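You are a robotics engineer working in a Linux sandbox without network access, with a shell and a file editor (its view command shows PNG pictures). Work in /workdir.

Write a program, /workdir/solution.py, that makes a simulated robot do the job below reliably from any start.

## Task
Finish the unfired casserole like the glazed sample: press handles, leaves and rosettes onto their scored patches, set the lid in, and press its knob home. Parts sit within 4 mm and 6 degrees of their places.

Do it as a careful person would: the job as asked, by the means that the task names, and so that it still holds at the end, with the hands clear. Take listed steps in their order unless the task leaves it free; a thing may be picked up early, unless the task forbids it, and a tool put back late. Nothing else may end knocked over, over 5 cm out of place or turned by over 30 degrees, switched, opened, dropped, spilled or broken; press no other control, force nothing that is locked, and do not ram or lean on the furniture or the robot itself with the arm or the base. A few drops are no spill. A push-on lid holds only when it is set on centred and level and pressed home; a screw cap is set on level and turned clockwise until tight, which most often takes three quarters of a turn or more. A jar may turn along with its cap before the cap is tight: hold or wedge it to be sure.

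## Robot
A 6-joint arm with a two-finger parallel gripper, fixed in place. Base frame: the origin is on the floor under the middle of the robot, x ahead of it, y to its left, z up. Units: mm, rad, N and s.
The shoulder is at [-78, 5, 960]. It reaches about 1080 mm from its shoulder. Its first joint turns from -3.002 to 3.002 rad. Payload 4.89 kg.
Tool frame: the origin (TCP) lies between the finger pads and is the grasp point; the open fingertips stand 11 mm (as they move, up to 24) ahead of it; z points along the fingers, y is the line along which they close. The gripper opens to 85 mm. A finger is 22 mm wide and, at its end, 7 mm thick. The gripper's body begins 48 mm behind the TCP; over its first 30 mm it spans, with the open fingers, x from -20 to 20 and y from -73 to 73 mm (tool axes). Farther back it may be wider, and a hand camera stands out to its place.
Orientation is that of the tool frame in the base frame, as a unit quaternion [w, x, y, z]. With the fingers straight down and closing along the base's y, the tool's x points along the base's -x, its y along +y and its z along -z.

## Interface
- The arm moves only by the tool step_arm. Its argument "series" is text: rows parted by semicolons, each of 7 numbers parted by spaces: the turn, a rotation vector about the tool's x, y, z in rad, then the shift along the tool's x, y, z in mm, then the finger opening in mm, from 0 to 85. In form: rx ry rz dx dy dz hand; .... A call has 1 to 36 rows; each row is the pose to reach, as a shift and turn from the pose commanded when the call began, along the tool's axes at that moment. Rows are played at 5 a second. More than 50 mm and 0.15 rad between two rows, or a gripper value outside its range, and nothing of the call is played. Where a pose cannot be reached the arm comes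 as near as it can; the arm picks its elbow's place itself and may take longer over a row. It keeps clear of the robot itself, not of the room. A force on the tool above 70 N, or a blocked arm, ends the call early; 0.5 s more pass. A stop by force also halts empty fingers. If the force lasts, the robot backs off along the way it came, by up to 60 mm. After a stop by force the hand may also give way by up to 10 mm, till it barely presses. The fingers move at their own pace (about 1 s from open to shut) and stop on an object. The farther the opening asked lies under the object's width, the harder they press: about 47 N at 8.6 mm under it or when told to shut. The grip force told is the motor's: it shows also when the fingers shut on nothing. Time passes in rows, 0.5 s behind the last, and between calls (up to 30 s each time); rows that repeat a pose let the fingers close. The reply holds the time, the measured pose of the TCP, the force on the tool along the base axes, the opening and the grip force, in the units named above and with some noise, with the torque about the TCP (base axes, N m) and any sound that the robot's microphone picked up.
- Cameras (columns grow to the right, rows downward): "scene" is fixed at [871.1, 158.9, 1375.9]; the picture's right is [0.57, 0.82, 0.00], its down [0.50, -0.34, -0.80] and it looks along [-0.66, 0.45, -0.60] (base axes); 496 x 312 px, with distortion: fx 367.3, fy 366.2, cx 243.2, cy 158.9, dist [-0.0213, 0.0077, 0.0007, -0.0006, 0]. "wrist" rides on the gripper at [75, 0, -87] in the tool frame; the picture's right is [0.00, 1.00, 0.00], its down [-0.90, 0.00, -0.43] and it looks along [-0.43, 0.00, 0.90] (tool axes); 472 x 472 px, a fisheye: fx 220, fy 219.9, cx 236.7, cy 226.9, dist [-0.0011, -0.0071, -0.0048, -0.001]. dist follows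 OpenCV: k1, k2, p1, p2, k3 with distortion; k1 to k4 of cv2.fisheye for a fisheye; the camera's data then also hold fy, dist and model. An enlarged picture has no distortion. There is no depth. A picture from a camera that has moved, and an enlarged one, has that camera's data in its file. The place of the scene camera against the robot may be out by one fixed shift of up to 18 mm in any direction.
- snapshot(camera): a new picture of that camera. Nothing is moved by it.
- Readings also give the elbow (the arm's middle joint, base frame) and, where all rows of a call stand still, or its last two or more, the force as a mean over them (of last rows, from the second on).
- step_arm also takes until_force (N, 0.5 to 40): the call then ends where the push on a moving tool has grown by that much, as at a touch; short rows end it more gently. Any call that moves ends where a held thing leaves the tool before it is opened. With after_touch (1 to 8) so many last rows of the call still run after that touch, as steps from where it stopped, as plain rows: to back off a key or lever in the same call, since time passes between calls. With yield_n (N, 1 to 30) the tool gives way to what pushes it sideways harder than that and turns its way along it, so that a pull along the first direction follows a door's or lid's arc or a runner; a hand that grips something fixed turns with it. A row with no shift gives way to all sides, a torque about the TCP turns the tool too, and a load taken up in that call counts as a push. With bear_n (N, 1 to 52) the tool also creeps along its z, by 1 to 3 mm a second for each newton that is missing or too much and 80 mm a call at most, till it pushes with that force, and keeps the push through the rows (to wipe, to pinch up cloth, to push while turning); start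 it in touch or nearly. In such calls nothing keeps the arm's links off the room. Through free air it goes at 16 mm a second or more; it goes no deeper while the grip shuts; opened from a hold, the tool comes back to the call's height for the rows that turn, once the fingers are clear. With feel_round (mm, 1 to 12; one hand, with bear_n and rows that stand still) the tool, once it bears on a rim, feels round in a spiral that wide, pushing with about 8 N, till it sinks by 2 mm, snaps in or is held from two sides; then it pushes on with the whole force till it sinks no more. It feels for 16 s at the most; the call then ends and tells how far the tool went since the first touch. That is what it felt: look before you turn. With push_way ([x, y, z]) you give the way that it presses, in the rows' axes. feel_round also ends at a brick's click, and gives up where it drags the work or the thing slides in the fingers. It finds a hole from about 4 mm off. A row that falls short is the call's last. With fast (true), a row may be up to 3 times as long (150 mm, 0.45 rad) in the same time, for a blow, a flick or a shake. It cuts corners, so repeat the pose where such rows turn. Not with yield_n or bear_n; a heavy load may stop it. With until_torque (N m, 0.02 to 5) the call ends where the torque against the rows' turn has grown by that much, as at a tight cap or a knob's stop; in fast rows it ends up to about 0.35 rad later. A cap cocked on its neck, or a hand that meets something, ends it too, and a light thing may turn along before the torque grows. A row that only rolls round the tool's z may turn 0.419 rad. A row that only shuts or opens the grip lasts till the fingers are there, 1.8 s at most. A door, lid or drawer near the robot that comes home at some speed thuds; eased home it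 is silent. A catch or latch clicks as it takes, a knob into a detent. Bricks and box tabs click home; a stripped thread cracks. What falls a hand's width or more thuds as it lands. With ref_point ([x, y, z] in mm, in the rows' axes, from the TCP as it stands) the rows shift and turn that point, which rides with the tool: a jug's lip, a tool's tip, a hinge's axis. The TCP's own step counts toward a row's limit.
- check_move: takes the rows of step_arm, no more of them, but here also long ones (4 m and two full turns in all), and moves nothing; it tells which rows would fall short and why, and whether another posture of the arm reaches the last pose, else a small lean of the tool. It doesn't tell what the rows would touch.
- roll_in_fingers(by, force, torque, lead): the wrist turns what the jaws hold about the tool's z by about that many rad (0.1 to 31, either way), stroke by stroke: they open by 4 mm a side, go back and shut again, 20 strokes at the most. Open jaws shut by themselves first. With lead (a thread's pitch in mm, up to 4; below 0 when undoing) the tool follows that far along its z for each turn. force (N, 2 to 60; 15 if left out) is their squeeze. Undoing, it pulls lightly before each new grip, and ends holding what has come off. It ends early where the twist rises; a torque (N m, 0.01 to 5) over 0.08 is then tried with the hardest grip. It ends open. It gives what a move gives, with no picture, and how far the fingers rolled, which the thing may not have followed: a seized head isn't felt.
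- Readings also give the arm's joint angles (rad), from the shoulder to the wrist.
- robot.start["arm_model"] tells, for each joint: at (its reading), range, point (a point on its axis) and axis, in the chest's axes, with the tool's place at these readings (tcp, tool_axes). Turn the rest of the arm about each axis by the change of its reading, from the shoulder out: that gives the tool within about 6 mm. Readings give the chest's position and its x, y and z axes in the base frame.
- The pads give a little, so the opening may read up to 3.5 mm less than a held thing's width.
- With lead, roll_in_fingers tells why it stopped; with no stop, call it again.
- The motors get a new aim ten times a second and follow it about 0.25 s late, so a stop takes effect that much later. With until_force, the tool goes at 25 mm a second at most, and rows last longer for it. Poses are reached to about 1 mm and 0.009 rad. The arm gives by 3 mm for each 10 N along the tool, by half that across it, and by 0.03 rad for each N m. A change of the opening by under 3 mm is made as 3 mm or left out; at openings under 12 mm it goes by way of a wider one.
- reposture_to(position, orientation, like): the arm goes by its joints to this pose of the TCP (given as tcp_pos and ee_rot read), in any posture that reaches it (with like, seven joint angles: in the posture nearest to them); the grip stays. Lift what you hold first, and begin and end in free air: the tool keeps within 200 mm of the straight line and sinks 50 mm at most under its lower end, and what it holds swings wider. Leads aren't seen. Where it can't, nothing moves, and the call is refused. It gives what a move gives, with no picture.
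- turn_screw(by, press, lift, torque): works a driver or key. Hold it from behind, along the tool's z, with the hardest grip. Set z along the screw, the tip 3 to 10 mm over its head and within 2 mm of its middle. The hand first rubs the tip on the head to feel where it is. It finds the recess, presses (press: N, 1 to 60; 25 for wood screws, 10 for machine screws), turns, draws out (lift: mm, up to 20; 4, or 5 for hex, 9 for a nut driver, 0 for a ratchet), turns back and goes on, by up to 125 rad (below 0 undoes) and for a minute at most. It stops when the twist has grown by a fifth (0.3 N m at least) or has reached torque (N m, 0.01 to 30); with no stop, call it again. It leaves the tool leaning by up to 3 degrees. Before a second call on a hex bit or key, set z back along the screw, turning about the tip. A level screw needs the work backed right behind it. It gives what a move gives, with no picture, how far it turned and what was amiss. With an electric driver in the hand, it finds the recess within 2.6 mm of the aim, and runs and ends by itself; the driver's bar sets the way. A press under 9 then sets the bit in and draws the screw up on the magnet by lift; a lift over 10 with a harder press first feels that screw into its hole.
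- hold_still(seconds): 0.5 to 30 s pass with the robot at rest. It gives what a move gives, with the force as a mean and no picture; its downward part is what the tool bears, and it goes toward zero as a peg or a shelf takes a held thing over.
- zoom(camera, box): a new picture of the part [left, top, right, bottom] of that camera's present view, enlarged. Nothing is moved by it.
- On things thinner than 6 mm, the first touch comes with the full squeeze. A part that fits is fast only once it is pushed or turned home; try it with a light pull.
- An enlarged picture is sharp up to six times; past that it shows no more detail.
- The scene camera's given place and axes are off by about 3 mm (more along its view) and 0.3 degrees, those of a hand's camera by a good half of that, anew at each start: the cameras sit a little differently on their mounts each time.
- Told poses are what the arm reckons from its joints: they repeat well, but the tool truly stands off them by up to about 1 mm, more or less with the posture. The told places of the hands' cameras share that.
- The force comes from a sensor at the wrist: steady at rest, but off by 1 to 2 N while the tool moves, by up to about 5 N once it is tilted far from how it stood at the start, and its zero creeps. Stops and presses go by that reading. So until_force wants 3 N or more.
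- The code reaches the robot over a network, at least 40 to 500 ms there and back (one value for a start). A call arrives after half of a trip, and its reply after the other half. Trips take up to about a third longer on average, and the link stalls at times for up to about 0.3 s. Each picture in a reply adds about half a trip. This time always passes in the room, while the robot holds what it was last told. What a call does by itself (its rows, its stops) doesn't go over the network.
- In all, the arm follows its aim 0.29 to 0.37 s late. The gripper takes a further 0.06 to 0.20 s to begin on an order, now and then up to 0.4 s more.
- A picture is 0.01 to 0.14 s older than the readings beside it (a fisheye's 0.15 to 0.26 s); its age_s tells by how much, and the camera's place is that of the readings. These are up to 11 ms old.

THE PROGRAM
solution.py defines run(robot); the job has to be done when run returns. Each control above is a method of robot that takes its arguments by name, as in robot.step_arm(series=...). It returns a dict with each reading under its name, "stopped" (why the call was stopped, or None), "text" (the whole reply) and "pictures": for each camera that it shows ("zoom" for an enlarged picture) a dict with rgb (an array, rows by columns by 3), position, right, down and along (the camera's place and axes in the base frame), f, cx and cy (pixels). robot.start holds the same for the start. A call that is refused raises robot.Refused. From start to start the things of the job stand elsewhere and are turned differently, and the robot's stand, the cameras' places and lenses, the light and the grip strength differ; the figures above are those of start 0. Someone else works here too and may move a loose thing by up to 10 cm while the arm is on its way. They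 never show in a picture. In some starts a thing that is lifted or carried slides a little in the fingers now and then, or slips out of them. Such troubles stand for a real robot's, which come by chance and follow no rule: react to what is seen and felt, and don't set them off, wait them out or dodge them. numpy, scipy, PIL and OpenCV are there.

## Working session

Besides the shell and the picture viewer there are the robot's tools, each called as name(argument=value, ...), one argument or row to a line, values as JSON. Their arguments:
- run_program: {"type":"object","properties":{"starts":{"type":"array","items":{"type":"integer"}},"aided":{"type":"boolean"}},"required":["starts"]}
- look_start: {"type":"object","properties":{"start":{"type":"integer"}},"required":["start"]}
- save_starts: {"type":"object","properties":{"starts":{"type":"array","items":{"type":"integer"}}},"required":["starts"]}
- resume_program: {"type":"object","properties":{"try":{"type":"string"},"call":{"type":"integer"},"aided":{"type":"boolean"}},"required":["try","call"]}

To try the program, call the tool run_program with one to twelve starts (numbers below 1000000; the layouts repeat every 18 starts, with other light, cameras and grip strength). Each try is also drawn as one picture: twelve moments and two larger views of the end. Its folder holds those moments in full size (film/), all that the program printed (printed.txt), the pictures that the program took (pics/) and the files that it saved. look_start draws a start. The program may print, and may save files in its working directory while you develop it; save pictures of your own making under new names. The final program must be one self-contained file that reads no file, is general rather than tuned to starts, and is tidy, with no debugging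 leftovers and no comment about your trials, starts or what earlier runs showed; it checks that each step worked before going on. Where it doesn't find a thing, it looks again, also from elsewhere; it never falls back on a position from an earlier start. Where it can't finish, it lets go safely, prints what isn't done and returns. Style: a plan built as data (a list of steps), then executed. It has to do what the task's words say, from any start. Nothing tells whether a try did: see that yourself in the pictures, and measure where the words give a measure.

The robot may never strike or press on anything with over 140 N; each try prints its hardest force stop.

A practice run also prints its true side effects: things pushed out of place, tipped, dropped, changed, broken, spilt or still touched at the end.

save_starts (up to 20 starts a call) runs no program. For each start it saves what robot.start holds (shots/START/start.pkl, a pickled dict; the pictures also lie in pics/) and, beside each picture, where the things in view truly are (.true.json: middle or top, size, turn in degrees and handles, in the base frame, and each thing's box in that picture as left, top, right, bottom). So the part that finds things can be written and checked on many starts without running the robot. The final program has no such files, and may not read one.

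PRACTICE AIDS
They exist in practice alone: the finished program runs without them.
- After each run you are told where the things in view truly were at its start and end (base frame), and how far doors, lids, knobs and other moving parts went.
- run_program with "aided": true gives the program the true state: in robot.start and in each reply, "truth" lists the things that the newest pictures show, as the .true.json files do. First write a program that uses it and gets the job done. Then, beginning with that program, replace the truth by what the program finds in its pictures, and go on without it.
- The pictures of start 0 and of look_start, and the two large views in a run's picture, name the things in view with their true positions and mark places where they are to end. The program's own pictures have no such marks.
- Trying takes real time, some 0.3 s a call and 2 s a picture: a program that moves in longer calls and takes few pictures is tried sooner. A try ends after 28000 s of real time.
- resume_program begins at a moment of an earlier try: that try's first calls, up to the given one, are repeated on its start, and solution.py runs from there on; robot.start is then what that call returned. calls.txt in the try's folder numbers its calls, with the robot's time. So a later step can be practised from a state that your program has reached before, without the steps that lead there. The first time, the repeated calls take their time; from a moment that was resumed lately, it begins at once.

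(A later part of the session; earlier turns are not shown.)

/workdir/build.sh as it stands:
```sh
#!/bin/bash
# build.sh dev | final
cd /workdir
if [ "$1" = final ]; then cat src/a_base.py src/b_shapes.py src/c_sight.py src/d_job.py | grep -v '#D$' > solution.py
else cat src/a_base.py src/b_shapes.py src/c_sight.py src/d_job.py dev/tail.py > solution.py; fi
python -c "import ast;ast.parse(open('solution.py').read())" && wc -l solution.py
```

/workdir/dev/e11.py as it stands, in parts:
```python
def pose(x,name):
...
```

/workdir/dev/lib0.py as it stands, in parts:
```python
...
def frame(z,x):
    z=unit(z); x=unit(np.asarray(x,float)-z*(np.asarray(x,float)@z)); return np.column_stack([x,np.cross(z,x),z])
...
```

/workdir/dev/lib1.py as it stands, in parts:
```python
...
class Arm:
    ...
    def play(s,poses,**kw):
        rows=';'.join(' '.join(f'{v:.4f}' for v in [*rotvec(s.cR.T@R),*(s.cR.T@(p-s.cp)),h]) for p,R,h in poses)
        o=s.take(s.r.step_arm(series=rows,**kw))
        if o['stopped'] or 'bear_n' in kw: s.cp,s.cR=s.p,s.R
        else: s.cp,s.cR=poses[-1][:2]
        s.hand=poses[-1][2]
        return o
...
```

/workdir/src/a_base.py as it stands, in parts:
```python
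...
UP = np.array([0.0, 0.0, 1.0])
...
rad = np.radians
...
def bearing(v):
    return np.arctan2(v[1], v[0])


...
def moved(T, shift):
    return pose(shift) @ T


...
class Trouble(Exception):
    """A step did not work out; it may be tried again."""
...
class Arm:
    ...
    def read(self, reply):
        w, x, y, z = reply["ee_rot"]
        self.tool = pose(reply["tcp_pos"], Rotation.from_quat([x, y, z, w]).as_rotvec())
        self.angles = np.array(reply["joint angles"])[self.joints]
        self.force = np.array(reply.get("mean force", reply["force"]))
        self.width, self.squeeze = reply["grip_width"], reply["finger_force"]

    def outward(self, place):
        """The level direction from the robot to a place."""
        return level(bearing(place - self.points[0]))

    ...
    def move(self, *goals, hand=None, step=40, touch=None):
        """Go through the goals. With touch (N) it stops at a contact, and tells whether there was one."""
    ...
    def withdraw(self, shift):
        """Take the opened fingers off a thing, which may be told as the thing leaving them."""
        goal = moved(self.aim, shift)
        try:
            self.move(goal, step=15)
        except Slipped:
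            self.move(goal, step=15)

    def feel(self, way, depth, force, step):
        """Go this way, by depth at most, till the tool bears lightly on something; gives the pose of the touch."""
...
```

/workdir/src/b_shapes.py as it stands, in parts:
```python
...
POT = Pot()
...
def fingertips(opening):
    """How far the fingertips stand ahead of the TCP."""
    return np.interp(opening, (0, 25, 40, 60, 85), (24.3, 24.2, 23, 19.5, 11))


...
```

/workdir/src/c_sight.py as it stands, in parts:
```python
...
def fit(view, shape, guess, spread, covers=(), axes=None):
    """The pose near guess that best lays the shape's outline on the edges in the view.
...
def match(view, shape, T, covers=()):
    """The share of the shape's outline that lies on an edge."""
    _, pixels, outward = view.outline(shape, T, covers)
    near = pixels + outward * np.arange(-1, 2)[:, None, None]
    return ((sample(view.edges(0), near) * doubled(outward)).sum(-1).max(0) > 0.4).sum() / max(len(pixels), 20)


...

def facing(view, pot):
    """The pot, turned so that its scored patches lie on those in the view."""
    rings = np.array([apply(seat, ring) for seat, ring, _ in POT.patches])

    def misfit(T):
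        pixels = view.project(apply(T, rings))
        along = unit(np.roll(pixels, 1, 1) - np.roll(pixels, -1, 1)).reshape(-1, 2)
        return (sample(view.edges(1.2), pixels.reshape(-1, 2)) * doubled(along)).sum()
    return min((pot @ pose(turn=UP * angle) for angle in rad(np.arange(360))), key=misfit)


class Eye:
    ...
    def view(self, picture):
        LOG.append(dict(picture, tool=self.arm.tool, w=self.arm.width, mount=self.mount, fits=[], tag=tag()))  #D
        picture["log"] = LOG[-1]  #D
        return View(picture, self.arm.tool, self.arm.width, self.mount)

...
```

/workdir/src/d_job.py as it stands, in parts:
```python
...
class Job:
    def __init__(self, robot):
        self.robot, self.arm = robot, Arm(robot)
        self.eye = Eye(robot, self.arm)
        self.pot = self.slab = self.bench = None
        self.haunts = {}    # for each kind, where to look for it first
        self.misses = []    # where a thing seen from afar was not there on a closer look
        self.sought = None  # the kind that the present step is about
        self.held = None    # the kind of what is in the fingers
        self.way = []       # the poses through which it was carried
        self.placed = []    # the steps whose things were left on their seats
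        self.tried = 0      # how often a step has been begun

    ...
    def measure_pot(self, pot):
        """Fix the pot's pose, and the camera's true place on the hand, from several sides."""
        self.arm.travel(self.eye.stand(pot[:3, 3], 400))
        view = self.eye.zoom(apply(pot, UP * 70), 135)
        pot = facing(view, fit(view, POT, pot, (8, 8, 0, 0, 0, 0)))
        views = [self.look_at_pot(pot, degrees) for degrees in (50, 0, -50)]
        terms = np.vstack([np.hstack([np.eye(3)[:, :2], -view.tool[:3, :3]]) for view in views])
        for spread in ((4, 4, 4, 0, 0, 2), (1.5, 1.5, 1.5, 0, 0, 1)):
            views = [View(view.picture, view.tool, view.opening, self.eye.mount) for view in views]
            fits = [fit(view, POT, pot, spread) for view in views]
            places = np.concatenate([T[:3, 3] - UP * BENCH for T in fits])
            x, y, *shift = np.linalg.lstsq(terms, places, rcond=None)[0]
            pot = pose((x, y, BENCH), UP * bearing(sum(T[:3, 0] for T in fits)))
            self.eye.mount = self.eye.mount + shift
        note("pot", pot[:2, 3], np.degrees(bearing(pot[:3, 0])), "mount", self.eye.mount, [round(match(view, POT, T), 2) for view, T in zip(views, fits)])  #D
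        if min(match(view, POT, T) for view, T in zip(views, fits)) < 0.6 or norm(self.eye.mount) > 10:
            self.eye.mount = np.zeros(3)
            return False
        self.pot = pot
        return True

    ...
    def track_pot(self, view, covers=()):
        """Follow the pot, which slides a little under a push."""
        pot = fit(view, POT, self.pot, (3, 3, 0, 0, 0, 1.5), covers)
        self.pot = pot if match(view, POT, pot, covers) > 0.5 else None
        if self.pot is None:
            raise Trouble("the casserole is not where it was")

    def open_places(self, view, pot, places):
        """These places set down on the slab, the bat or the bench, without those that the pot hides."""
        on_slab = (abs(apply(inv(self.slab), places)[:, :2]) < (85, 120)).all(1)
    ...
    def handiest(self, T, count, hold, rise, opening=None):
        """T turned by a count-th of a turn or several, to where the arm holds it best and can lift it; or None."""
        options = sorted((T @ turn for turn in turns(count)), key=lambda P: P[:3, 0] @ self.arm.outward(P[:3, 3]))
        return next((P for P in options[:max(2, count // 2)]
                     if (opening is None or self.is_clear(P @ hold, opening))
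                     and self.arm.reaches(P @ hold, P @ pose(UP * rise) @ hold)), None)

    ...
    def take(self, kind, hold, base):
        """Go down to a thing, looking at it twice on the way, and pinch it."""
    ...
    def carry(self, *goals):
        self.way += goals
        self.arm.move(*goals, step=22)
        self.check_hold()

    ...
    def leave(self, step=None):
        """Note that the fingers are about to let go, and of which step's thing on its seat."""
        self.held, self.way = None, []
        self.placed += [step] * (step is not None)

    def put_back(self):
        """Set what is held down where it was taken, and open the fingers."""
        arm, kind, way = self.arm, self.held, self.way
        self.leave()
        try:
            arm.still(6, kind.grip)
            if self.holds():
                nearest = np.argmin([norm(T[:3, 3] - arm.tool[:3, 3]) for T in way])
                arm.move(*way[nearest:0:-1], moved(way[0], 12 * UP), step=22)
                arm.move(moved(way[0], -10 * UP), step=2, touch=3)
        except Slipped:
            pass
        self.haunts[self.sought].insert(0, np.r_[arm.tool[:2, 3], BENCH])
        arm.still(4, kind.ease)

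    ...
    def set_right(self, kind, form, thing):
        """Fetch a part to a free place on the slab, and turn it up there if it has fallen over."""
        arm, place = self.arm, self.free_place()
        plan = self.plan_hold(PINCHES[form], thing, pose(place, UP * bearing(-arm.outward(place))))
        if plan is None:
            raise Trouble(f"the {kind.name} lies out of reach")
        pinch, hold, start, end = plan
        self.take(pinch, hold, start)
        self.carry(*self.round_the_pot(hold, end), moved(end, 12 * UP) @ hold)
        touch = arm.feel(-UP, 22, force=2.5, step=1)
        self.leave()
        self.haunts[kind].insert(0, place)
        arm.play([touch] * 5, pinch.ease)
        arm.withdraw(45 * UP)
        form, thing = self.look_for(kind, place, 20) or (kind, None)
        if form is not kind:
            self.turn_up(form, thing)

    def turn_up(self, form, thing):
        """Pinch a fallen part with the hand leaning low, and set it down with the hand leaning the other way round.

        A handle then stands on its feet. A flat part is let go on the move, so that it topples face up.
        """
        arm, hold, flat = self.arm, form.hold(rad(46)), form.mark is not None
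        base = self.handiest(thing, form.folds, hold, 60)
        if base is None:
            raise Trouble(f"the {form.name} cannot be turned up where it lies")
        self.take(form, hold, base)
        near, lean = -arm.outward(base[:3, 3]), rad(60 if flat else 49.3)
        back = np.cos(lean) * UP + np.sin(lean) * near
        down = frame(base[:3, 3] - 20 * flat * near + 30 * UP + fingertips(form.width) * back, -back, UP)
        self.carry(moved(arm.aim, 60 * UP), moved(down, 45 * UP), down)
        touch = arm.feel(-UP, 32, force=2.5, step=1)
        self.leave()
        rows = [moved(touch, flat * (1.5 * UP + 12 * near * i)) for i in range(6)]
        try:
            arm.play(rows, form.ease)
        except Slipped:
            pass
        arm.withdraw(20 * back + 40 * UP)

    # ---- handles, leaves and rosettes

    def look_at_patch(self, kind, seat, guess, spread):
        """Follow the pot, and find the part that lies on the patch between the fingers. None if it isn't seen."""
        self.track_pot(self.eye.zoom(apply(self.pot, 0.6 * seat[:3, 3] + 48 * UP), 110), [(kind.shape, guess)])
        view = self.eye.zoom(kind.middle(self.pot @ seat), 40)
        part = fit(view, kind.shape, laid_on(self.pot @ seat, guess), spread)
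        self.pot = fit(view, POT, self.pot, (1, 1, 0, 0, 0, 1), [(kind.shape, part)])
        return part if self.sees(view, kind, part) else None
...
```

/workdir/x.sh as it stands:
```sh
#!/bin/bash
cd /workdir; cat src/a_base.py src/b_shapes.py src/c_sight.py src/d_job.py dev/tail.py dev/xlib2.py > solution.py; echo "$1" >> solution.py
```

View /workdir/tmp/m.png

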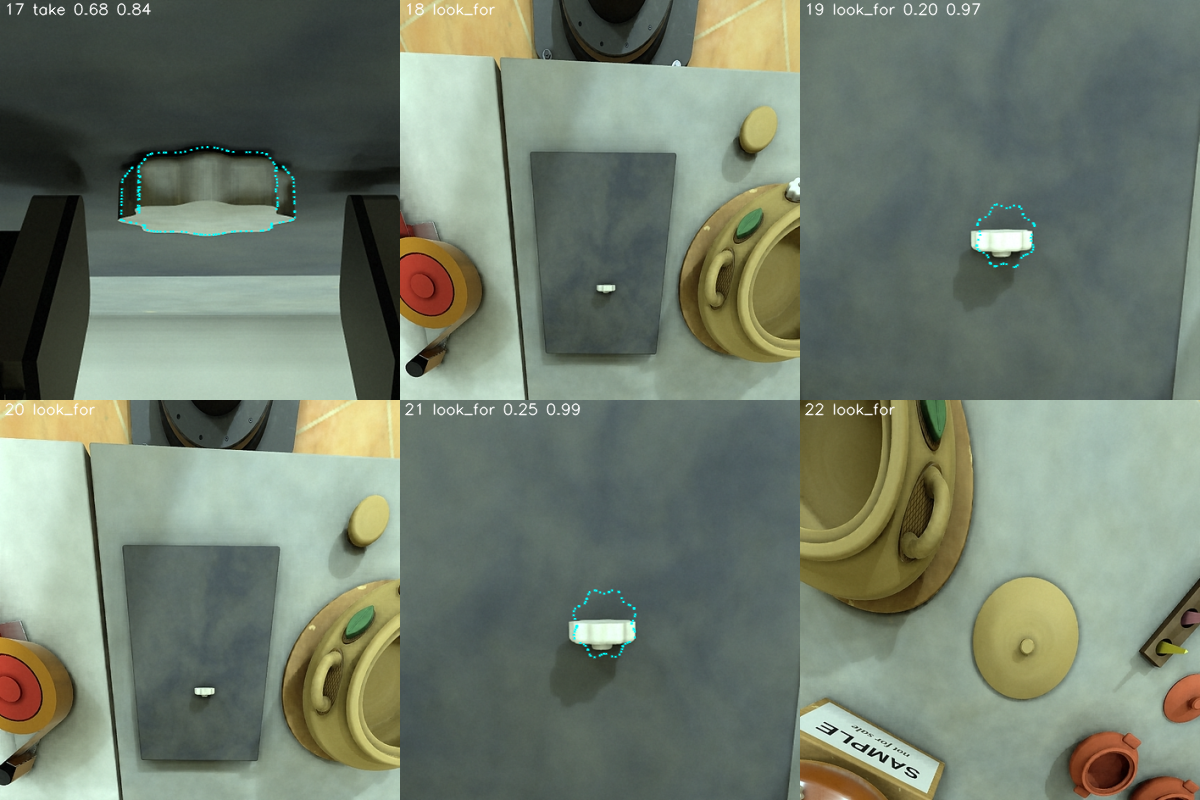

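```bash
cd /workdir; python - <<'E'
p='src/d_job.py'; s=open(p).read()
a=s.index("    def turn_up("); b=s.index("    # ---- handles, leaves and rosettes")
s=s[:a]+'''    def turn_up(self, form, thing):
        """Pinch a fallen part with the hand leaning low, roll the hand half round, and set the part down again.

        A handle then stands on its feet. A flat part stands on its edge, and is tipped over onto its back.
        """
        arm, hold, flat = self.arm, form.hold(rad(46)), form.mark is not None
        base = self.handiest(thing, form.folds, hold, 60)
        if base is None:
            raise Trouble(f"the {form.name} cannot be turned up where it lies")
        self.take(form, hold, base)
        near, lean = -arm.outward(base[:3, 3]), rad(60 if flat else 49.3)
        place, back = base[:3, 3] - 12 * flat * near, np.cos(lean) * UP + np.sin(lean) * near
        down = frame(place + 30 * UP + fingertips(form.width) * back, -back, UP)
        self.carry(moved(arm.aim, 60 * UP), moved(down, 45 * UP), down)
        self.set_down(32)
        arm.withdraw(20 * back + 40 * UP)
        if flat:
            behind = frame(place - 30 * near + (13 + fingertips(0)) * UP, -UP, -near)
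            arm.move(moved(behind, 45 * UP), hand=0)
            arm.move(behind, moved(behind, 35 * near), step=5, touch=5)
            arm.withdraw(45 * UP)

'''+s[b:]
s=s.replace('''        touch = arm.feel(-UP, 22, force=2.5, step=1)
        self.leave()
        self.haunts[kind].insert(0, place)
        arm.play([touch] * 5, pinch.ease)
        arm.withdraw(45 * UP)
''','''        self.haunts[kind].insert(0, place)
        self.set_down(22)
        arm.withdraw(45 * UP)
''')
s=s.replace('''    def put_back(self):''','''    def set_down(self, depth):
        """Lower what is held, by depth at most, till it rests on something, and ease the fingers."""
        touch, opening = self.arm.feel(-UP, depth, force=2.5, step=1), self.held.ease
        self.leave()
        self.arm.play([touch] * 5, opening)

    def put_back(self):''')
open(p,'w').write(s)
E
./x.sh 'def body(j):
    j.placed=PLAN[:5]; print(j.finish(PLAN[5],2))'
```

```text
(no output)
```

resume_program(
  try="047_start3",
  call=157,
)

```text
start 3: the program ran to its end; ended at 790 s after 149 calls; force stops 0; side effects: none; picture: runs/061_start3/film.png
truly, at the start (base frame, mm): loop handle middle [491.0, 531.0, 780.0], turned 47.0 degrees; loop handle middle [549.0, 476.0, 780.0], turned 47.0 degrees; clay leaf middle [436.0, 473.0, 769.0], turned -43.0 degrees; clay leaf middle [494.0, 418.0, 769.0], turned -43.0 degrees; clay rosette middle [381.0, 414.0, 769.0], turned -43.0 degrees; clay rosette middle [439.0, 360.0, 769.0], turned -43.0 degrees; knobless lid middle [178.0, 781.0, 757.0], turned 127.0 degrees; clay knob middle [242.0, 463.0, 754.0], turned 2.0 degrees; slate slab middle [465.0, 445.0, 752.0], turned -43.0 degrees; red tape gun middle [633.0, 271.0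, 769.0], turned 55.0 degrees; unfired casserole middle [315.0, 605.0, 803.0], turned -45.0 degrees
truly, at the end (base frame, mm): loop handle middle [385.0, 544.0, 843.0], turned 47.0 degrees; loop handle middle [217.0, 676.0, 751.0], turned 56.0 degrees; clay leaf middle [329.0, 523.0, 837.0], turned -170.0 degrees; clay leaf middle [223.0, 622.0, 836.0], turned -97.0 degrees; clay rosette middle [463.0, 449.0, 769.0], turned -52.0 degrees; clay rosette middle [276.0, 529.0, 836.0], turned 65.0 degrees; knobless lid middle [178.0, 781.0, 757.0], turned 127.0 degrees; clay knob middle [242.0, 463.0, 754.0], turned 2.0 degrees; slate slab middle [465.0, 445.0, 752.0], turned -43.0 degrees; unfired casserole middle [313.0, 612.0, 803.0], turned -43.0 degrees; red tape gun middle [633.0, 271.0, 769.0], turned 55.0 degrees
press on the second rosette: the rosette sits askew in the fingers #26 c79
press on the second rosette: the rosette does not come to lie true on its patch #41 c140
0.00 #41 c147
```

```bash
cd /workdir; cat runs/061_start3/notes.txt; python tmp/sh.py 061_start3:19-34 4 330 2>&1 | tail -3
```

```text
survey 0.83,0.24,0.57,0.39 #1 c2
   lid 178.1,779.0 526.1,932.0 #1 c2
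   knob 241.1,461.0 10.1,809.0 #1 c2
pot 314.0,607.9 116.6 mount -0.4,-1.0,-0.5 0.79,0.68,0.74 #5 c12
   found rosette 117.6,509.8,740.0 14.6 1.00 0.01 #10 c21
rosette at 116.9,511.5,740.0 lean 0.00 24.0 17.4 #13 c28
   found rosette 466.3,443.7,765.0 10.0 1.00 0.00 #15 c37
rosette at 467.5,445.9,765.0 lean 46.0 24.0 19.3 #17 c43
   found rosette 463.9,448.8,765.0 23.6 1.00 0.42 #19 c57
rosette at 464.2,449.8,765.0 lean 30.0 24.0 19.6 #21 c63
   touch 4.0,0.1,0.1,11.5 proud -1.6 #24 c72
press on the second rosette: the rosette sits askew in the fingers #26 c79
   found rosette 463.3,448.7,765.0 37.3 1.00 0.48 #28 c90
rosette at 464.1,449.5,765.0 lean 35.0 24.0 17.3 #30 c96
   touch 2.7,0.2,0.0,-0.7 proud -1.7 #33 c107
   touch 0.6,0.1,-0.0,1.8 proud -1.4 #35 c114
   touch 5.4,0.4,0.1,0.7 proud -0.8 #37 c125
   touch 1.7,0.0,-0.0,3.0 proud -1.3 #39 c132
   touch 8.1,0.6,0.1,3.4 proud -1.5 #41 c139
press on the second rosette: the rosette does not come to lie true on its patch #41 c140
0.00 #41 c147
```

View /workdir/tmp/m.png

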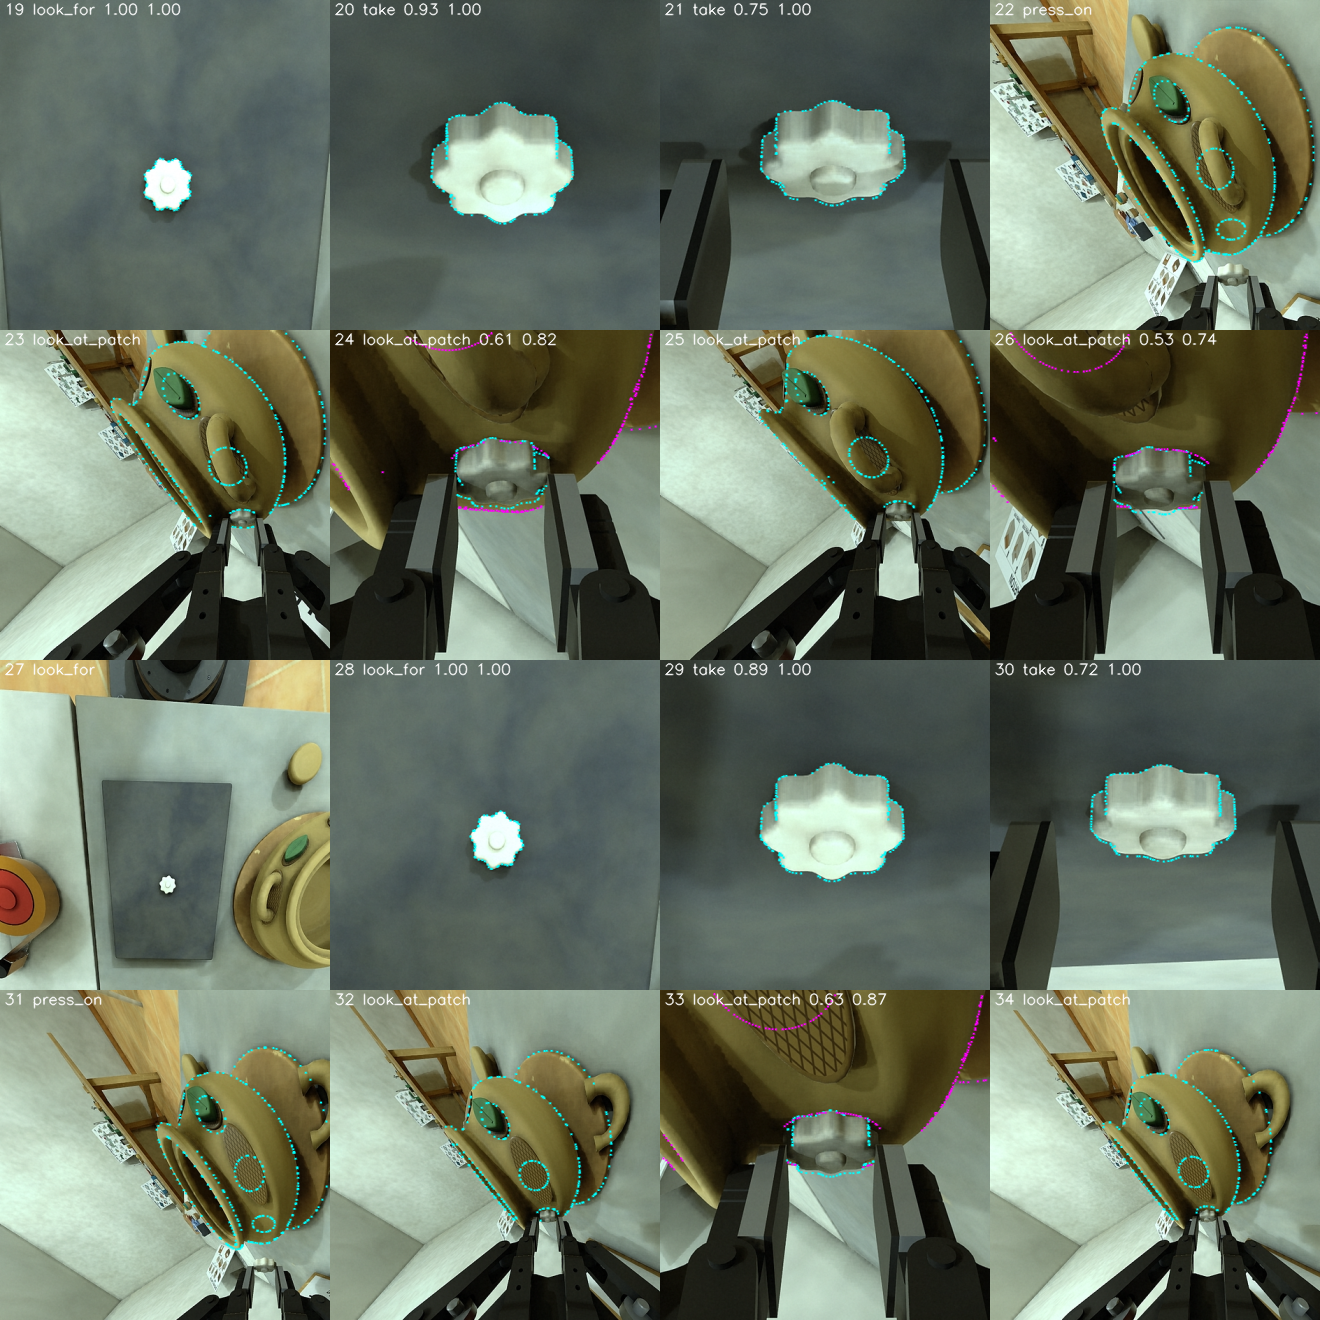

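```bash
cd /workdir; python - <<'E'
p='src/c_sight.py'; s=open(p).read()
s=s.replace('''def facing(view, pot):
    """The pot, turned so that its scored patches lie on those in the view."""''','''def facing(view, place, bearings):
    """The pot's pose at place with that one of these bearings at which its patches lie on those in the view."""''')
s=s.replace("min((pot @ pose(turn=UP * angle) for angle in rad(np.arange(360))), key=misfit)","min((pose(place, UP * angle) for angle in bearings), key=misfit)")
open(p,'w').write(s)
p='src/d_job.py'; s=open(p).read()
s=s.replace("pot = facing(view, fit(view, POT, pot, (8, 8, 0, 0, 0, 0)))","pot = facing(view, fit(view, POT, pot, (8, 8, 0, 0, 0, 0))[:3, 3], self.bearings)")
s=s.replace('''        self.haunts = {} ''','''        self.bearings = rad(np.arange(360))     # the ways that the pot may face
        self.haunts = {} ''')
s=s.replace('''        self.pot = pot if match(view, POT, pot, covers) > 0.5 else None
        if self.pot is None:
            raise Trouble("the casserole is not where it was")
''','''        self.pot = pot if match(view, POT, pot, covers) > 0.5 else None
        if self.placed:
            self.bearings = bearing(pot[:3, 0]) + rad(np.arange(-15, 16))
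        if self.pot is None:
            raise Trouble("the casserole is not where it was")
''')
open(p,'w').write(s)
E
./build.sh dev
```

```text
1270 solution.py
```

run_program(
  starts=[18,19,20,21,22,23],
)

```text
start 18: the program ran to its end; ended at 678 s after 366 calls; force stops 0; side effects: none; picture: runs/062_start18/film.png
truly, at the start (base frame, mm): loop handle middle [552.0, 565.0, 780.0], turned 46.0 degrees; loop handle middle [609.0, 509.0, 780.0], turned 46.0 degrees; clay leaf middle [496.0, 508.0, 769.0], turned -44.0 degrees; clay leaf middle [553.0, 452.0, 769.0], turned -44.0 degrees; clay rosette middle [440.0, 451.0, 769.0], turned -44.0 degrees; clay rosette middle [497.0, 395.0, 769.0], turned -44.0 degrees; knobless lid middle [312.0, 963.0, 757.0], turned -47.0 degrees; clay knob middle [166.0, 647.0, 754.0], turned -64.0 degrees; brown carton left bottom flap middle [790.0, 104.0, 748.0], turned to 0.0 degrees (shut 90.0, open 0.0); red tape gun middle [704.0, 342.0, 769.0], turned 55.0 degrees; brown carton front bottom flap middle [805.0, 84.0, 742.0], turned to 0.0 degrees (shut 90.0, open 0.0)
truly, at the end (base frame, mm): loop handle middle [457.0, 616.0, 844.0], turned 46.0 degrees; loop handle middle [358.0, 551.0, 747.0], turned -5.0 degrees; clay leaf middle [402.0, 594.0, 836.0], turned -170.0 degrees; clay leaf middle [296.0, 695.0, 836.0], turned 83.0 degrees; clay rosette middle [346.0, 602.0, 836.0], turned 64.0 degrees; clay rosette middle [307.0, 639.0, 836.0], turned 29.0 degrees; knobless lid middle [312.0, 963.0, 757.0], turned -47.0 degrees; clay knob middle [166.0, 647.0, 754.0], turned -64.0 degrees; unfired casserole middle [385.0, 683.0, 803.0], turned -44.0 degrees; slate slab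 middle [525.0, 480.0, 752.0], turned -44.0 degrees
truly, parts that move: brown carton left bottom flap turns from 90 (shut) to 0 (open) degrees: 0 at the start, 0 to 0 on the way, 0 at the end; brown carton front bottom flap turns from 90 (shut) to 0 (open) degrees: 0 at the start, 0 to 0 on the way, 0 at the end; brown carton left top flap turns from 90 (shut) to 0 (open) degrees: 0 at the start, 0 to 0 on the way, 0 at the end; brown carton left wall turns from 90 (shut) to 0 (open) degrees: 2 at the start, 2 to 2 on the way, 2 at the end; brown carton front top flap turns from 90 (shut) to 0 (open) degrees: 0 at the start, 0 to 0 on the way, 0 at the end
press on the first leaf: it slipped out of the fingers #33 c80
press on the second handle: the handle is not on its seat #90 c219
press on the second handle: it slipped out of the fingers #133 c272
press on the second handle: the fingers met something beside the handle #142 c289
press on the second handle: the fingers met something beside the handle #151 c304
letting go: the arm fell short #151 c306
press on the second handle: the fingers met something beside the handle #160 c319
press on the second handle: the fingers met something beside the handle #169 c334
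press on the second handle: the fingers met something beside the handle #178 c349
press on the second handle: the fingers met something beside the handle #187 c364
Not done: press on the second handle; set the lid in; press the knob home #187 c366

start 19: the program ran to its end; ended at 719 s after 446 calls; force stops 0; side effects: none; picture: runs/062_start19/film.png
truly, at the start (base frame, mm): loop handle middle [456.0, 619.0, 780.0], turned 45.0 degrees; loop handle middle [513.0, 562.0, 780.0], turned 45.0 degrees; clay leaf middle [400.0, 562.0, 769.0], turned -45.0 degrees; clay leaf middle [456.0, 506.0, 769.0], turned -45.0 degrees; clay rosette middle [343.0, 506.0, 769.0], turned -45.0 degrees; clay rosette middle [400.0, 449.0, 769.0], turned -45.0 degrees; knobless lid middle [158.0, 972.0, 757.0], turned 125.0 degrees; clay knob middle [91.0, 802.0, 754.0], turned 90.0 degrees; red tape gun middle [598.0, 377.0, 769.0], turned 55.0 degrees; brown carton left bottom flap middle [684.0, 140.0, 748.0], turned to 0.0 degrees (shut 90.0, open 0.0); brown carton left wall middle [739.0, 195.0, 748.0], turned to 2.0 degrees (shut 90.0, open 0.0); brown carton front bottom flap middle [699.0, 119.0, 742.0], turned to 0.0 degrees (shut 90.0, open 0.0); brown carton middle [757.0, 177.0, 742.0], turned -45.0 degrees; brown carton left top flap middle [794.0, 249.0, 748.0], turned to 0.0 degrees (shut 90.0, open 0.0); brown carton front top flap middle [814.0, 234.0, 742.0], turned to 0.0 degrees (shut 90.0, open 0.0); slate slab middle [428.0, 534.0, 752.0], turned -45.0 degrees
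truly, at the end (base frame, mm): loop handle middle [348.0, 643.0, 843.0], turned 45.0 degrees; loop handle middle [209.0, 780.0, 844.0], turned 45.0 degrees; clay leaf middle [189.0, 725.0, 836.0], turned -99.0 degrees; clay leaf middle [292.0, 622.0, 836.0], turned -171.0 degrees; clay rosette middle [199.0, 669.0, 836.0], turned 27.0 degrees; clay rosette middle [236.0, 631.0, 836.0], turned 62.0 degrees; knobless lid middle [278.0, 711.0, 873.0], turned 110.0 degrees; clay knob middle [278.0, 711.0, 893.0], turned 75.0 degrees; glazed sample middle [421.0, 1022.0, 929.0], turned -45.0 degrees; unfired casserole middle [278.0, 711.0, 803.0], turned -45.0 degrees; sample plinth middle [421.0, 1022.0, 795.0], turned -45.0 degrees; yellow witness cone middle [-22.0, 925.0, 774.0], turned -45.0 degrees; little red pot middle [52.0, 1066.0, 769.0], turned -45.0 degrees; pink witness cone middle [-48.0, 900.0, 774.0], turned -45.0 degrees; dark cone rack middle [-49.0, 898.0, 748.0], turned 45.0 degrees; white witness cone middle [-73.0, 874.0, 774.0], turned -45.0 degrees
truly, parts that move: brown carton left bottom flap turns from 90 (shut) to 0 (open) degrees: 0 at the start, 0 to 0 on the way, 0 at the end; brown carton left wall turns from 90 (shut) to 0 (open) degrees: 2 at the start, 2 to 2 on the way, 2 at the end; brown carton front bottom flap turns from 90 (shut) to 0 (open) degrees: 0 at the start, 0 to 0 on the way, 0 at the end; brown carton left top flap turns from 90 (shut) to 0 (open) degrees: 0 at the start, 0 to 0 on the way, 0 at the end; brown carton front top flap turns from 90 (shut) to 0 (open) degrees: 0 at the start, 0 to 0 on the way, 0 at the end
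set the lid in: the lid is not on its seat #118 c266
set the lid in: no loose lid was found #136 c291
set the lid in: no loose lid was found #152 c315
set the lid in: no loose lid was found #169 c340
set the lid in: no loose lid was found #188 c367
set the lid in: no loose lid was found #203 c390
set the lid in: no loose lid was found #222 c417
set the lid in: no loose lid was found #242 c445
Not done: set the lid in #242 c446

start 20: the program ran to its end; ended at 566 s after 261 calls; force stops 0; side effects: none; picture: runs/062_start20/film.png
truly, at the start (base frame, mm): loop handle middle [603.0, 555.0, 780.0], turned 45.0 degrees; loop handle middle [659.0, 499.0, 780.0], turned 45.0 degrees; clay leaf middle [546.0, 499.0, 769.0], turned -45.0 degrees; clay leaf middle [603.0, 442.0, 769.0], turned -45.0 degrees; clay rosette middle [490.0, 442.0, 769.0], turned -45.0 degrees; clay rosette middle [546.0, 386.0, 769.0], turned -45.0 degrees; knobless lid middle [229.0, 756.0, 757.0], turned -74.0 degrees; clay knob middle [130.0, 658.0, 754.0], turned 113.0 degrees; unfired casserole middle [385.0, 605.0, 803.0], turned -45.0 degrees; slate slab middle [575.0, 470.0, 752.0], turned -45.0 degrees
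truly, at the end (base frame, mm): loop handle middle [313.0, 674.0, 843.0], turned 45.0 degrees; loop handle middle [452.0, 535.0, 844.0], turned 45.0 degrees; clay leaf middle [293.0, 617.0, 836.0], turned -98.0 degrees; clay leaf middle [398.0, 516.0, 836.0], turned 10.0 degrees; clay rosette middle [341.0, 525.0, 836.0], turned -117.0 degrees; clay rosette middle [303.0, 563.0, 836.0], turned 28.0 degrees; knobless lid middle [383.0, 605.0, 873.0], turned -89.0 degrees; clay knob middle [383.0, 605.0, 893.0], turned 99.0 degrees; unfired casserole middle [383.0, 605.0, 803.0], turned -45.0 degrees; slate slab middle [575.0, 470.0, 752.0], turned -45.0 degrees; glazed sample middle [527.0, 916.0, 929.0], turned -45.0 degrees
truly, parts that move: brown carton left top flap turns from 90 (shut) to 0 (open) degrees: 0 at the start, 0 to 0 on the way, 0 at the end; brown carton left wall turns from 90 (shut) to 0 (open) degrees: 2 at the start, 2 to 2 on the way, 2 at the end; brown carton front top flap turns from 90 (shut) to 0 (open) degrees: 0 at the start, 0 to 0 on the way, 0 at the end; brown carton left bottom flap turns from 90 (shut) to 0 (open) degrees: 0 at the start, 0 to 0 on the way, 0 at the end
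The casserole is finished. #116 c261

start 21: the program ran to its end; ended at 521 s after 269 calls; force stops 0; side effects: none; picture: runs/062_start21/film.png
truly, at the start (base frame, mm): loop handle middle [491.0, 531.0, 780.0], turned 47.0 degrees; loop handle middle [549.0, 476.0, 780.0], turned 47.0 degrees; clay leaf middle [436.0, 473.0, 769.0], turned -43.0 degrees; clay leaf middle [494.0, 418.0, 769.0], turned -43.0 degrees; clay rosette middle [381.0, 414.0, 769.0], turned -43.0 degrees; clay rosette middle [439.0, 360.0, 769.0], turned -43.0 degrees; knobless lid middle [178.0, 781.0, 757.0], turned 127.0 degrees; clay knob middle [242.0, 463.0, 754.0], turned 2.0 degrees; unfired casserole middle [315.0, 605.0, 803.0], turned -45.0 degrees; white witness cone middle [-38.0, 768.0, 774.0], turned -45.0 degrees; pink witness cone middle [-13.0, 794.0, 774.0], turned -45.0 degrees; yellow witness cone middle [13.0, 819.0, 774.0], turned -45.0 degrees; dark cone rack middle [-14.0, 792.0, 748.0], turned 45.0 degrees
truly, at the end (base frame, mm): loop handle middle [382.0, 536.0, 844.0], turned 45.0 degrees; loop handle middle [244.0, 673.0, 844.0], turned 45.0 degrees; clay leaf middle [224.0, 619.0, 836.0], turned -99.0 degrees; clay leaf middle [326.0, 515.0, 836.0], turned 9.0 degrees; clay rosette middle [273.0, 524.0, 836.0], turned 63.0 degrees; clay rosette middle [233.0, 563.0, 836.0], turned 27.0 degrees; knobless lid middle [313.0, 604.0, 873.0], turned 113.0 degrees; clay knob middle [313.0, 604.0, 893.0], turned 17.0 degrees; unfired casserole middle [313.0, 604.0, 803.0], turned -45.0 degrees; slate slab middle [465.0, 445.0, 752.0], turned -43.0 degrees; glazed sample middle [456.0, 916.0, 929.0], turned -45.0 degrees
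truly, parts that move: brown carton left top flap turns from 90 (shut) to 0 (open) degrees: 0 at the start, 0 to 0 on the way, 0 at the end; brown carton left wall turns from 90 (shut) to 0 (open) degrees: 2 at the start, 2 to 2 on the way, 2 at the end; brown carton left bottom flap turns from 90 (shut) to 0 (open) degrees: 0 at the start, 0 to 0 on the way, 0 at the end
The casserole is finished. #118 c269

start 22: the program ran to its end; ended at 566 s after 274 calls; force stops 0; side effects: none; picture: runs/062_start22/film.png
truly, at the start (base frame, mm): loop handle middle [580.0, 536.0, 780.0], turned 41.0 degrees; loop handle middle [631.0, 475.0, 780.0], turned 41.0 degrees; clay leaf middle [519.0, 484.0, 769.0], turned -49.0 degrees; clay leaf middle [571.0, 423.0, 769.0], turned -49.0 degrees; clay rosette middle [458.0, 432.0, 769.0], turned -49.0 degrees; clay rosette middle [510.0, 371.0, 769.0], turned -49.0 degrees; knobless lid middle [273.0, 820.0, 757.0], turned -163.0 degrees; clay knob middle [195.0, 584.0, 754.0], turned -146.0 degrees; white witness cone middle [33.0, 768.0, 774.0], turned -45.0 degrees; pink witness cone middle [58.0, 794.0, 774.0], turned -45.0 degrees; dark cone rack middle [57.0, 792.0, 748.0], turned 45.0 degrees
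truly, at the end (base frame, mm): loop handle middle [312.0, 673.0, 844.0], turned 46.0 degrees; loop handle middle [451.0, 535.0, 844.0], turned 45.0 degrees; clay leaf middle [293.0, 618.0, 836.0], turned -100.0 degrees; clay leaf middle [397.0, 516.0, 837.0], turned 9.0 degrees; clay rosette middle [302.0, 563.0, 836.0], turned 28.0 degrees; clay rosette middle [342.0, 525.0, 836.0], turned -117.0 degrees; knobless lid middle [382.0, 605.0, 873.0], turned -178.0 degrees; clay knob middle [382.0, 605.0, 893.0], turned -161.0 degrees; unfired casserole middle [382.0, 605.0, 803.0], turned -45.0 degrees; slate slab middle [545.0, 453.0, 752.0], turned -49.0 degrees; glazed sample middle [527.0, 916.0, 929.0], turned -45.0 degrees
The casserole is finished. #120 c274

start 23: the program ran to its end; ended at 834 s after 422 calls; force stops 0; side effects: none; picture: runs/062_start23/film.png
truly, at the start (base frame, mm): loop handle middle [559.0, 577.0, 780.0], turned 45.0 degrees; loop handle middle [615.0, 521.0, 780.0], turned 45.0 degrees; clay leaf middle [502.0, 521.0, 769.0], turned -45.0 degrees; clay leaf middle [558.0, 464.0, 769.0], turned -45.0 degrees; clay rosette middle [445.0, 465.0, 769.0], turned -45.0 degrees; clay rosette middle [502.0, 408.0, 769.0], turned -45.0 degrees; knobless lid middle [204.0, 827.0, 757.0], turned -85.0 degrees; clay knob middle [282.0, 475.0, 754.0], turned -115.0 degrees; red tape gun middle [668.0, 306.0, 769.0], turned 55.0 degrees; brown carton left bottom flap middle [755.0, 69.0, 748.0], turned to 0.0 degrees (shut 90.0, open 0.0); brown carton left wall middle [810.0, 124.0, 748.0], turned to 2.0 degrees (shut 90.0, open 0.0); brown carton front bottom flap middle [770.0, 49.0, 742.0], turned to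 0.0 degrees (shut 90.0, open 0.0); slate slab middle [530.0, 493.0, 752.0], turned -45.0 degrees; brown carton left top flap middle [864.0, 179.0, 748.0], turned to 0.0 degrees (shut 90.0, open 0.0)
truly, at the end (base frame, mm): loop handle middle [276.0, 710.0, 844.0], turned 45.0 degrees; loop handle middle [414.0, 571.0, 843.0], turned 45.0 degrees; clay leaf middle [256.0, 654.0, 837.0], turned -99.0 degrees; clay leaf middle [358.0, 552.0, 836.0], turned 9.0 degrees; clay rosette middle [264.0, 600.0, 836.0], turned 26.0 degrees; clay rosette middle [304.0, 560.0, 836.0], turned 63.0 degrees; knobless lid middle [347.0, 641.0, 873.0], turned -95.0 degrees; clay knob middle [282.0, 475.0, 754.0], turned -115.0 degrees; glazed sample middle [491.0, 951.0, 929.0], turned -45.0 degrees; unfired casserole middle [345.0, 641.0, 803.0], turned -45.0 degrees; sample plinth middle [491.0, 951.0, 795.0], turned -45.0 degrees; little red pot middle [122.0, 995.0, 769.0], turned -45.0 degrees; yellow witness cone middle [48.0, 854.0, 774.0], turned -45.0 degrees; pink witness cone middle [23.0, 829.0, 774.0], turned -45.0 degrees; dark cone rack middle [21.0, 827.0, 748.0], turned 45.0 degrees; white witness cone middle [-3.0, 803.0, 774.0], turned -45.0 degrees
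truly, parts that move: brown carton left bottom flap turns from 90 (shut) to 0 (open) degrees: 0 at the start, 0 to 0 on the way, 0 at the end; brown carton left wall turns from 90 (shut) to 0 (open) degrees: 2 at the start, 2 to 2 on the way, 2 at the end; brown carton front bottom flap turns from 90 (shut) to 0 (open) degrees: 0 at the start, 0 to 0 on the way, 0 at the end; brown carton left top flap turns from 90 (shut) to 0 (open) degrees: 0 at the start, 0 to 0 on the way, 0 at the end; brown carton front top flap turns from 90 (shut) to 0 (open) degrees: 0 at the start, 0 to 0 on the way, 0 at the end
set the lid in: it slipped out of the fingers #93 c218
set the lid in: no loose lid was found #112 c249
set the lid in: no loose lid was found #131 c277
set the lid in: no loose lid was found #150 c305
set the lid in: no loose lid was found #169 c333
set the lid in: no loose lid was found #190 c363
set the lid in: no loose lid was found #210 c392
set the lid in: no loose lid was found #230 c421
Not done: set the lid in; press the knob home #230 c422
```

```bash
cd /workdir; cat runs/062_start18/notes.txt
```

```text
survey 0.83,0.31,0.54,0.52 #1 c3
   lid 305.0,964.8 572.0,997.8 #1 c3
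   knob 158.0,646.8 401.0,1090.8 #1 c3
pot 385.5,676.1 -135.0 mount -4.3,-3.5,6.2 0.94,0.88,0.95 #5 c12
   found handle 552.3,566.3,765.0 45.7 1.00 -1.0 #7 c15
handle at 552.2,565.6,765.0 lean 0.00 10.8 22.5 #9 c20
   touch 2.3,-0.4,-0.2,-0.1 proud 0.65 #12 c28
   touch 0.7,-0.2,-0.1,-0.8 proud -0.2 #14 c35
   force 4.0 #14 c36
   eased 0.9,-0.1,-0.1,-0.8 gap 1.5 #16 c39
   check 0.6,-0.2,-0.9,0.2 0.78,1.00 #18 c44
   found handle 609.2,510.4,765.0 45.5 1.00 -1.0 #20 c47
handle at 609.6,509.6,765.0 lean 10.0 11.3 20.7 #22 c52
   touch -0.4,0.6,0.1,-0.1 proud 0.11 #25 c63
   force 3.7 #25 c63
   eased -0.2,0.7,0.3,-0.5 gap 2.3 #27 c66
   check -0.6,0.0,-2.2,-1.3 0.73,1.00 #29 c71
   found leaf 553.3,453.0,765.0 135.6 1.00 0.59 #31 c74
leaf at 553.5,452.4,765.0 lean 0.00 16.8 21.4 #33 c79
press on the first leaf: it slipped out of the fingers #33 c80
   found leaf 410.6,552.6,740.0 34.4 1.00 0.41 #35 c87
leaf at 410.9,552.1,740.0 lean 15.0 32.0 17.1 #38 c95
   found leaf 575.4,471.5,765.0 41.9 1.00 0.62 #40 c105
   found leaf 496.1,509.4,765.0 135.6 1.00 0.63 #42 c108
leaf at 496.1,508.8,765.0 lean 0.00 16.8 20.9 #44 c114
   touch -0.5,-0.2,0.0,0.1 proud 1.1 #47 c123
   force 3.5 #47 c123
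   eased 0.2,-0.3,0.0,-0.6 gap 2.0 #49 c126
   check -0.3,0.2,0.0,-0.5 0.99,1.00 #51 c131
   found leaf 575.4,471.5,765.0 42.0 1.00 0.55 #53 c135
leaf at 576.0,471.4,765.0 lean 0.00 16.8 20.6 #55 c140
   touch -0.2,0.5,-0.2,0.2 proud 1.7 #58 c149
   force 3.4 #58 c149
   eased 0.1,0.4,-0.3,0.7 gap 2.2 #60 c152
   check -0.0,0.1,0.0,0.4 0.99,1.00 #62 c157
   found rosette 440.0,451.8,765.0 0.99 1.00 0.42 #64 c160
rosette at 440.5,451.4,765.0 lean 0.00 23.9 20.4 #66 c165
   touch -1.6,-0.1,-0.1,-1.0 proud 0.99 #69 c174
   force 4.7 #69 c175
   eased -1.4,-0.1,-0.2,-0.8 gap 1.9 #71 c178
   check -1.0,-0.2,-0.0,-0.7 0.84,0.82 #73 c184
   found rosette 497.4,395.6,765.0 0.71 1.00 0.42 #75 c187
rosette at 497.6,395.7,765.0 lean 0.00 23.9 20.3 #77 c192
   touch 1.3,0.4,0.1,0.2 proud 1.3 #80 c201
   force 3.5 #80 c201
   eased 0.65,0.27,0.13,0.09 gap 1.8 #82 c204
   check 0.6,0.1,0.0,-0.1 0.83,1.00 #84 c209
   check 0.6,-0.2,-1.7,0.8 0.75,1.00 #86 c212
   check 1.5,2.1,-1.1,-3.9 0.31,0.80 #88 c216
   check 6.5,-2.0,-0.8,17.5 0.15,0.37 #90 c219
press on the second handle: the handle is not on its seat #90 c219
   found handle 144.4,848.9,740.0 -14.7 0.00 -1.0 #130 c263
handle at 144.3,848.4,740.0 lean 0.00 57.3 20.5 #133 c271
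press on the second handle: it slipped out of the fingers #133 c272
   found handle 358.3,552.6,740.0 -94.8 0.00 -1.0 #140 c284
press on the second handle: the fingers met something beside the handle #142 c289
   found handle 357.0,552.9,740.0 -99.1 0.00 -1.0 #149 c299
press on the second handle: the fingers met something beside the handle #151 c304
letting go: the arm fell short #151 c306
   found handle 358.0,552.6,740.0 -94.8 0.00 -1.0 #158 c314
press on the second handle: the fingers met something beside the handle #160 c319
   found handle 358.0,552.5,740.0 -94.6 0.00 -1.0 #167 c329
press on the second handle: the fingers met something beside the handle #169 c334
   found handle 358.2,552.5,740.0 -94.5 0.00 -1.0 #176 c344
press on the second handle: the fingers met something beside the handle #178 c349
   found handle 358.1,552.4,740.0 -94.9 0.00 -1.0 #185 c359
press on the second handle: the fingers met something beside the handle #187 c364
Not done: press on the second handle; set the lid in; press the knob home #187 c366
```

```bash
cd /workdir; tail -32 runs/062_start19/notes.txt | head -26; echo; tail -22 runs/062_start23/notes.txt | head -16; ls -la runs/062_start*/log.pkl
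```

```text
   check -0.9,-0.2,0.0,-0.2 0.85,0.85 #83 c188
   check 1.6,0.5,-0.0,0.5 0.88,1.00 #85 c191
   found lid 157.0,972.3,740.0 0.00 1.00 -1.0 #87 c194
lid at 157.2,973.0,740.0 lean 25.0 15.5 42.8 #89 c199
   in hand 0.6,-0.2,-0.0,0.0,0.1 #90 c201
   touch -0.2,-0.7,0.0 #91 c206
   check 0.1,-0.6,0.0,-0.0 0.91,0.98 #93 c211
   found knob 89.6,802.7,740.0 0.00 1.00 -1.0 #95 c214
knob at 90.4,803.3,740.0 lean 0.00 37.5 43.0 #97 c219
   in hand 1.0,-0.1,-0.1,0.0,0.3 #98 c221
   lid 0.1,-0.4 #100 c223
   touch -0.6,0.5,2.0 #100 c227
      heard: snap #100 c234
   snap 31.8 #100 c234
   check -0.4,-0.5,0.0,-0.0 0.87,1.00 #102 c240
   check 1.2,-0.8,-1.6,0.5 0.80,1.00 #104 c243
   check 1.0,-0.8,-2.3,-0.2 0.79,1.00 #106 c247
   check -0.4,-0.3,-0.0,-0.2 0.99,1.00 #108 c251
   check 0.3,-0.2,0.0,1.0 1.00,1.00 #110 c254
   check -1.2,-0.2,-0.0,-0.2 0.83,0.84 #112 c257
   check 0.9,0.4,-0.0,-0.2 0.87,1.00 #114 c260
   check -0.2,-0.5,0.0,0.0 0.77,0.95 #116 c263
   check -0.2,0.3,0.0,0.0 0.78,0.97 #118 c266
set the lid in: the lid is not on its seat #118 c266
set the lid in: no loose lid was found #136 c291
set the lid in: no loose lid was found #152 c315

rosette at 444.8,465.4,765.0 lean 0.00 24.0 17.0 #70 c171
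   touch -0.7,-0.0,-0.0,-0.3 proud -0.3 #73 c180
   force 3.2 #73 c180
   eased -0.6,-0.0,0.0,-0.3 gap 1.9 #75 c183
   check -0.3,-0.0,-0.0,-0.4 0.85,1.00 #77 c188
   check -0.1,-0.5,-1.8,0.3 0.70,1.00 #79 c191
   check 0.6,-0.5,-2.6,-1.2 0.78,1.00 #81 c195
   check -0.3,0.4,-0.0,-0.0 0.98,1.00 #83 c199
   check 0.5,0.6,0.0,1.0 1.00,1.00 #85 c202
   check 0.73,0.14,0.00,0.20 0.89,0.84 #87 c205
   check -0.2,-0.1,-0.0,-0.3 0.87,1.00 #89 c208
   found lid 204.1,827.8,740.0 0.00 1.00 -1.0 #91 c212
lid at 203.3,826.9,740.0 lean 0.00 15.9 44.2 #93 c217
set the lid in: it slipped out of the fingers #93 c218
set the lid in: no loose lid was found #112 c249
set the lid in: no loose lid was found #131 c277
-rw-r--r-- 1 agent agent 125800388 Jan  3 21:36 runs/062_start18/log.pkl
-rw-r--r-- 1 agent agent 162594687 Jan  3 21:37 runs/062_start19/log.pkl
-rw-r--r-- 1 agent agent  78293796 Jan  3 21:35 runs/062_start20/log.pkl
-rw-r--r-- 1 agent agent  79632401 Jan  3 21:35 runs/062_start21/log.pkl
-rw-r--r-- 1 agent agent  80970994 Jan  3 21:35 runs/062_start22/log.pkl
-rw-r--r-- 1 agent agent 154564447 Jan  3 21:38 runs/062_start23/log.pkl
```

```bash
cd /workdir; python tmp/sh.py 062_start18:25,27,28,29,45,46,48,50,56,57,59,61,72,83,85,87 4 330 raw
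```

```text
(no output)
```

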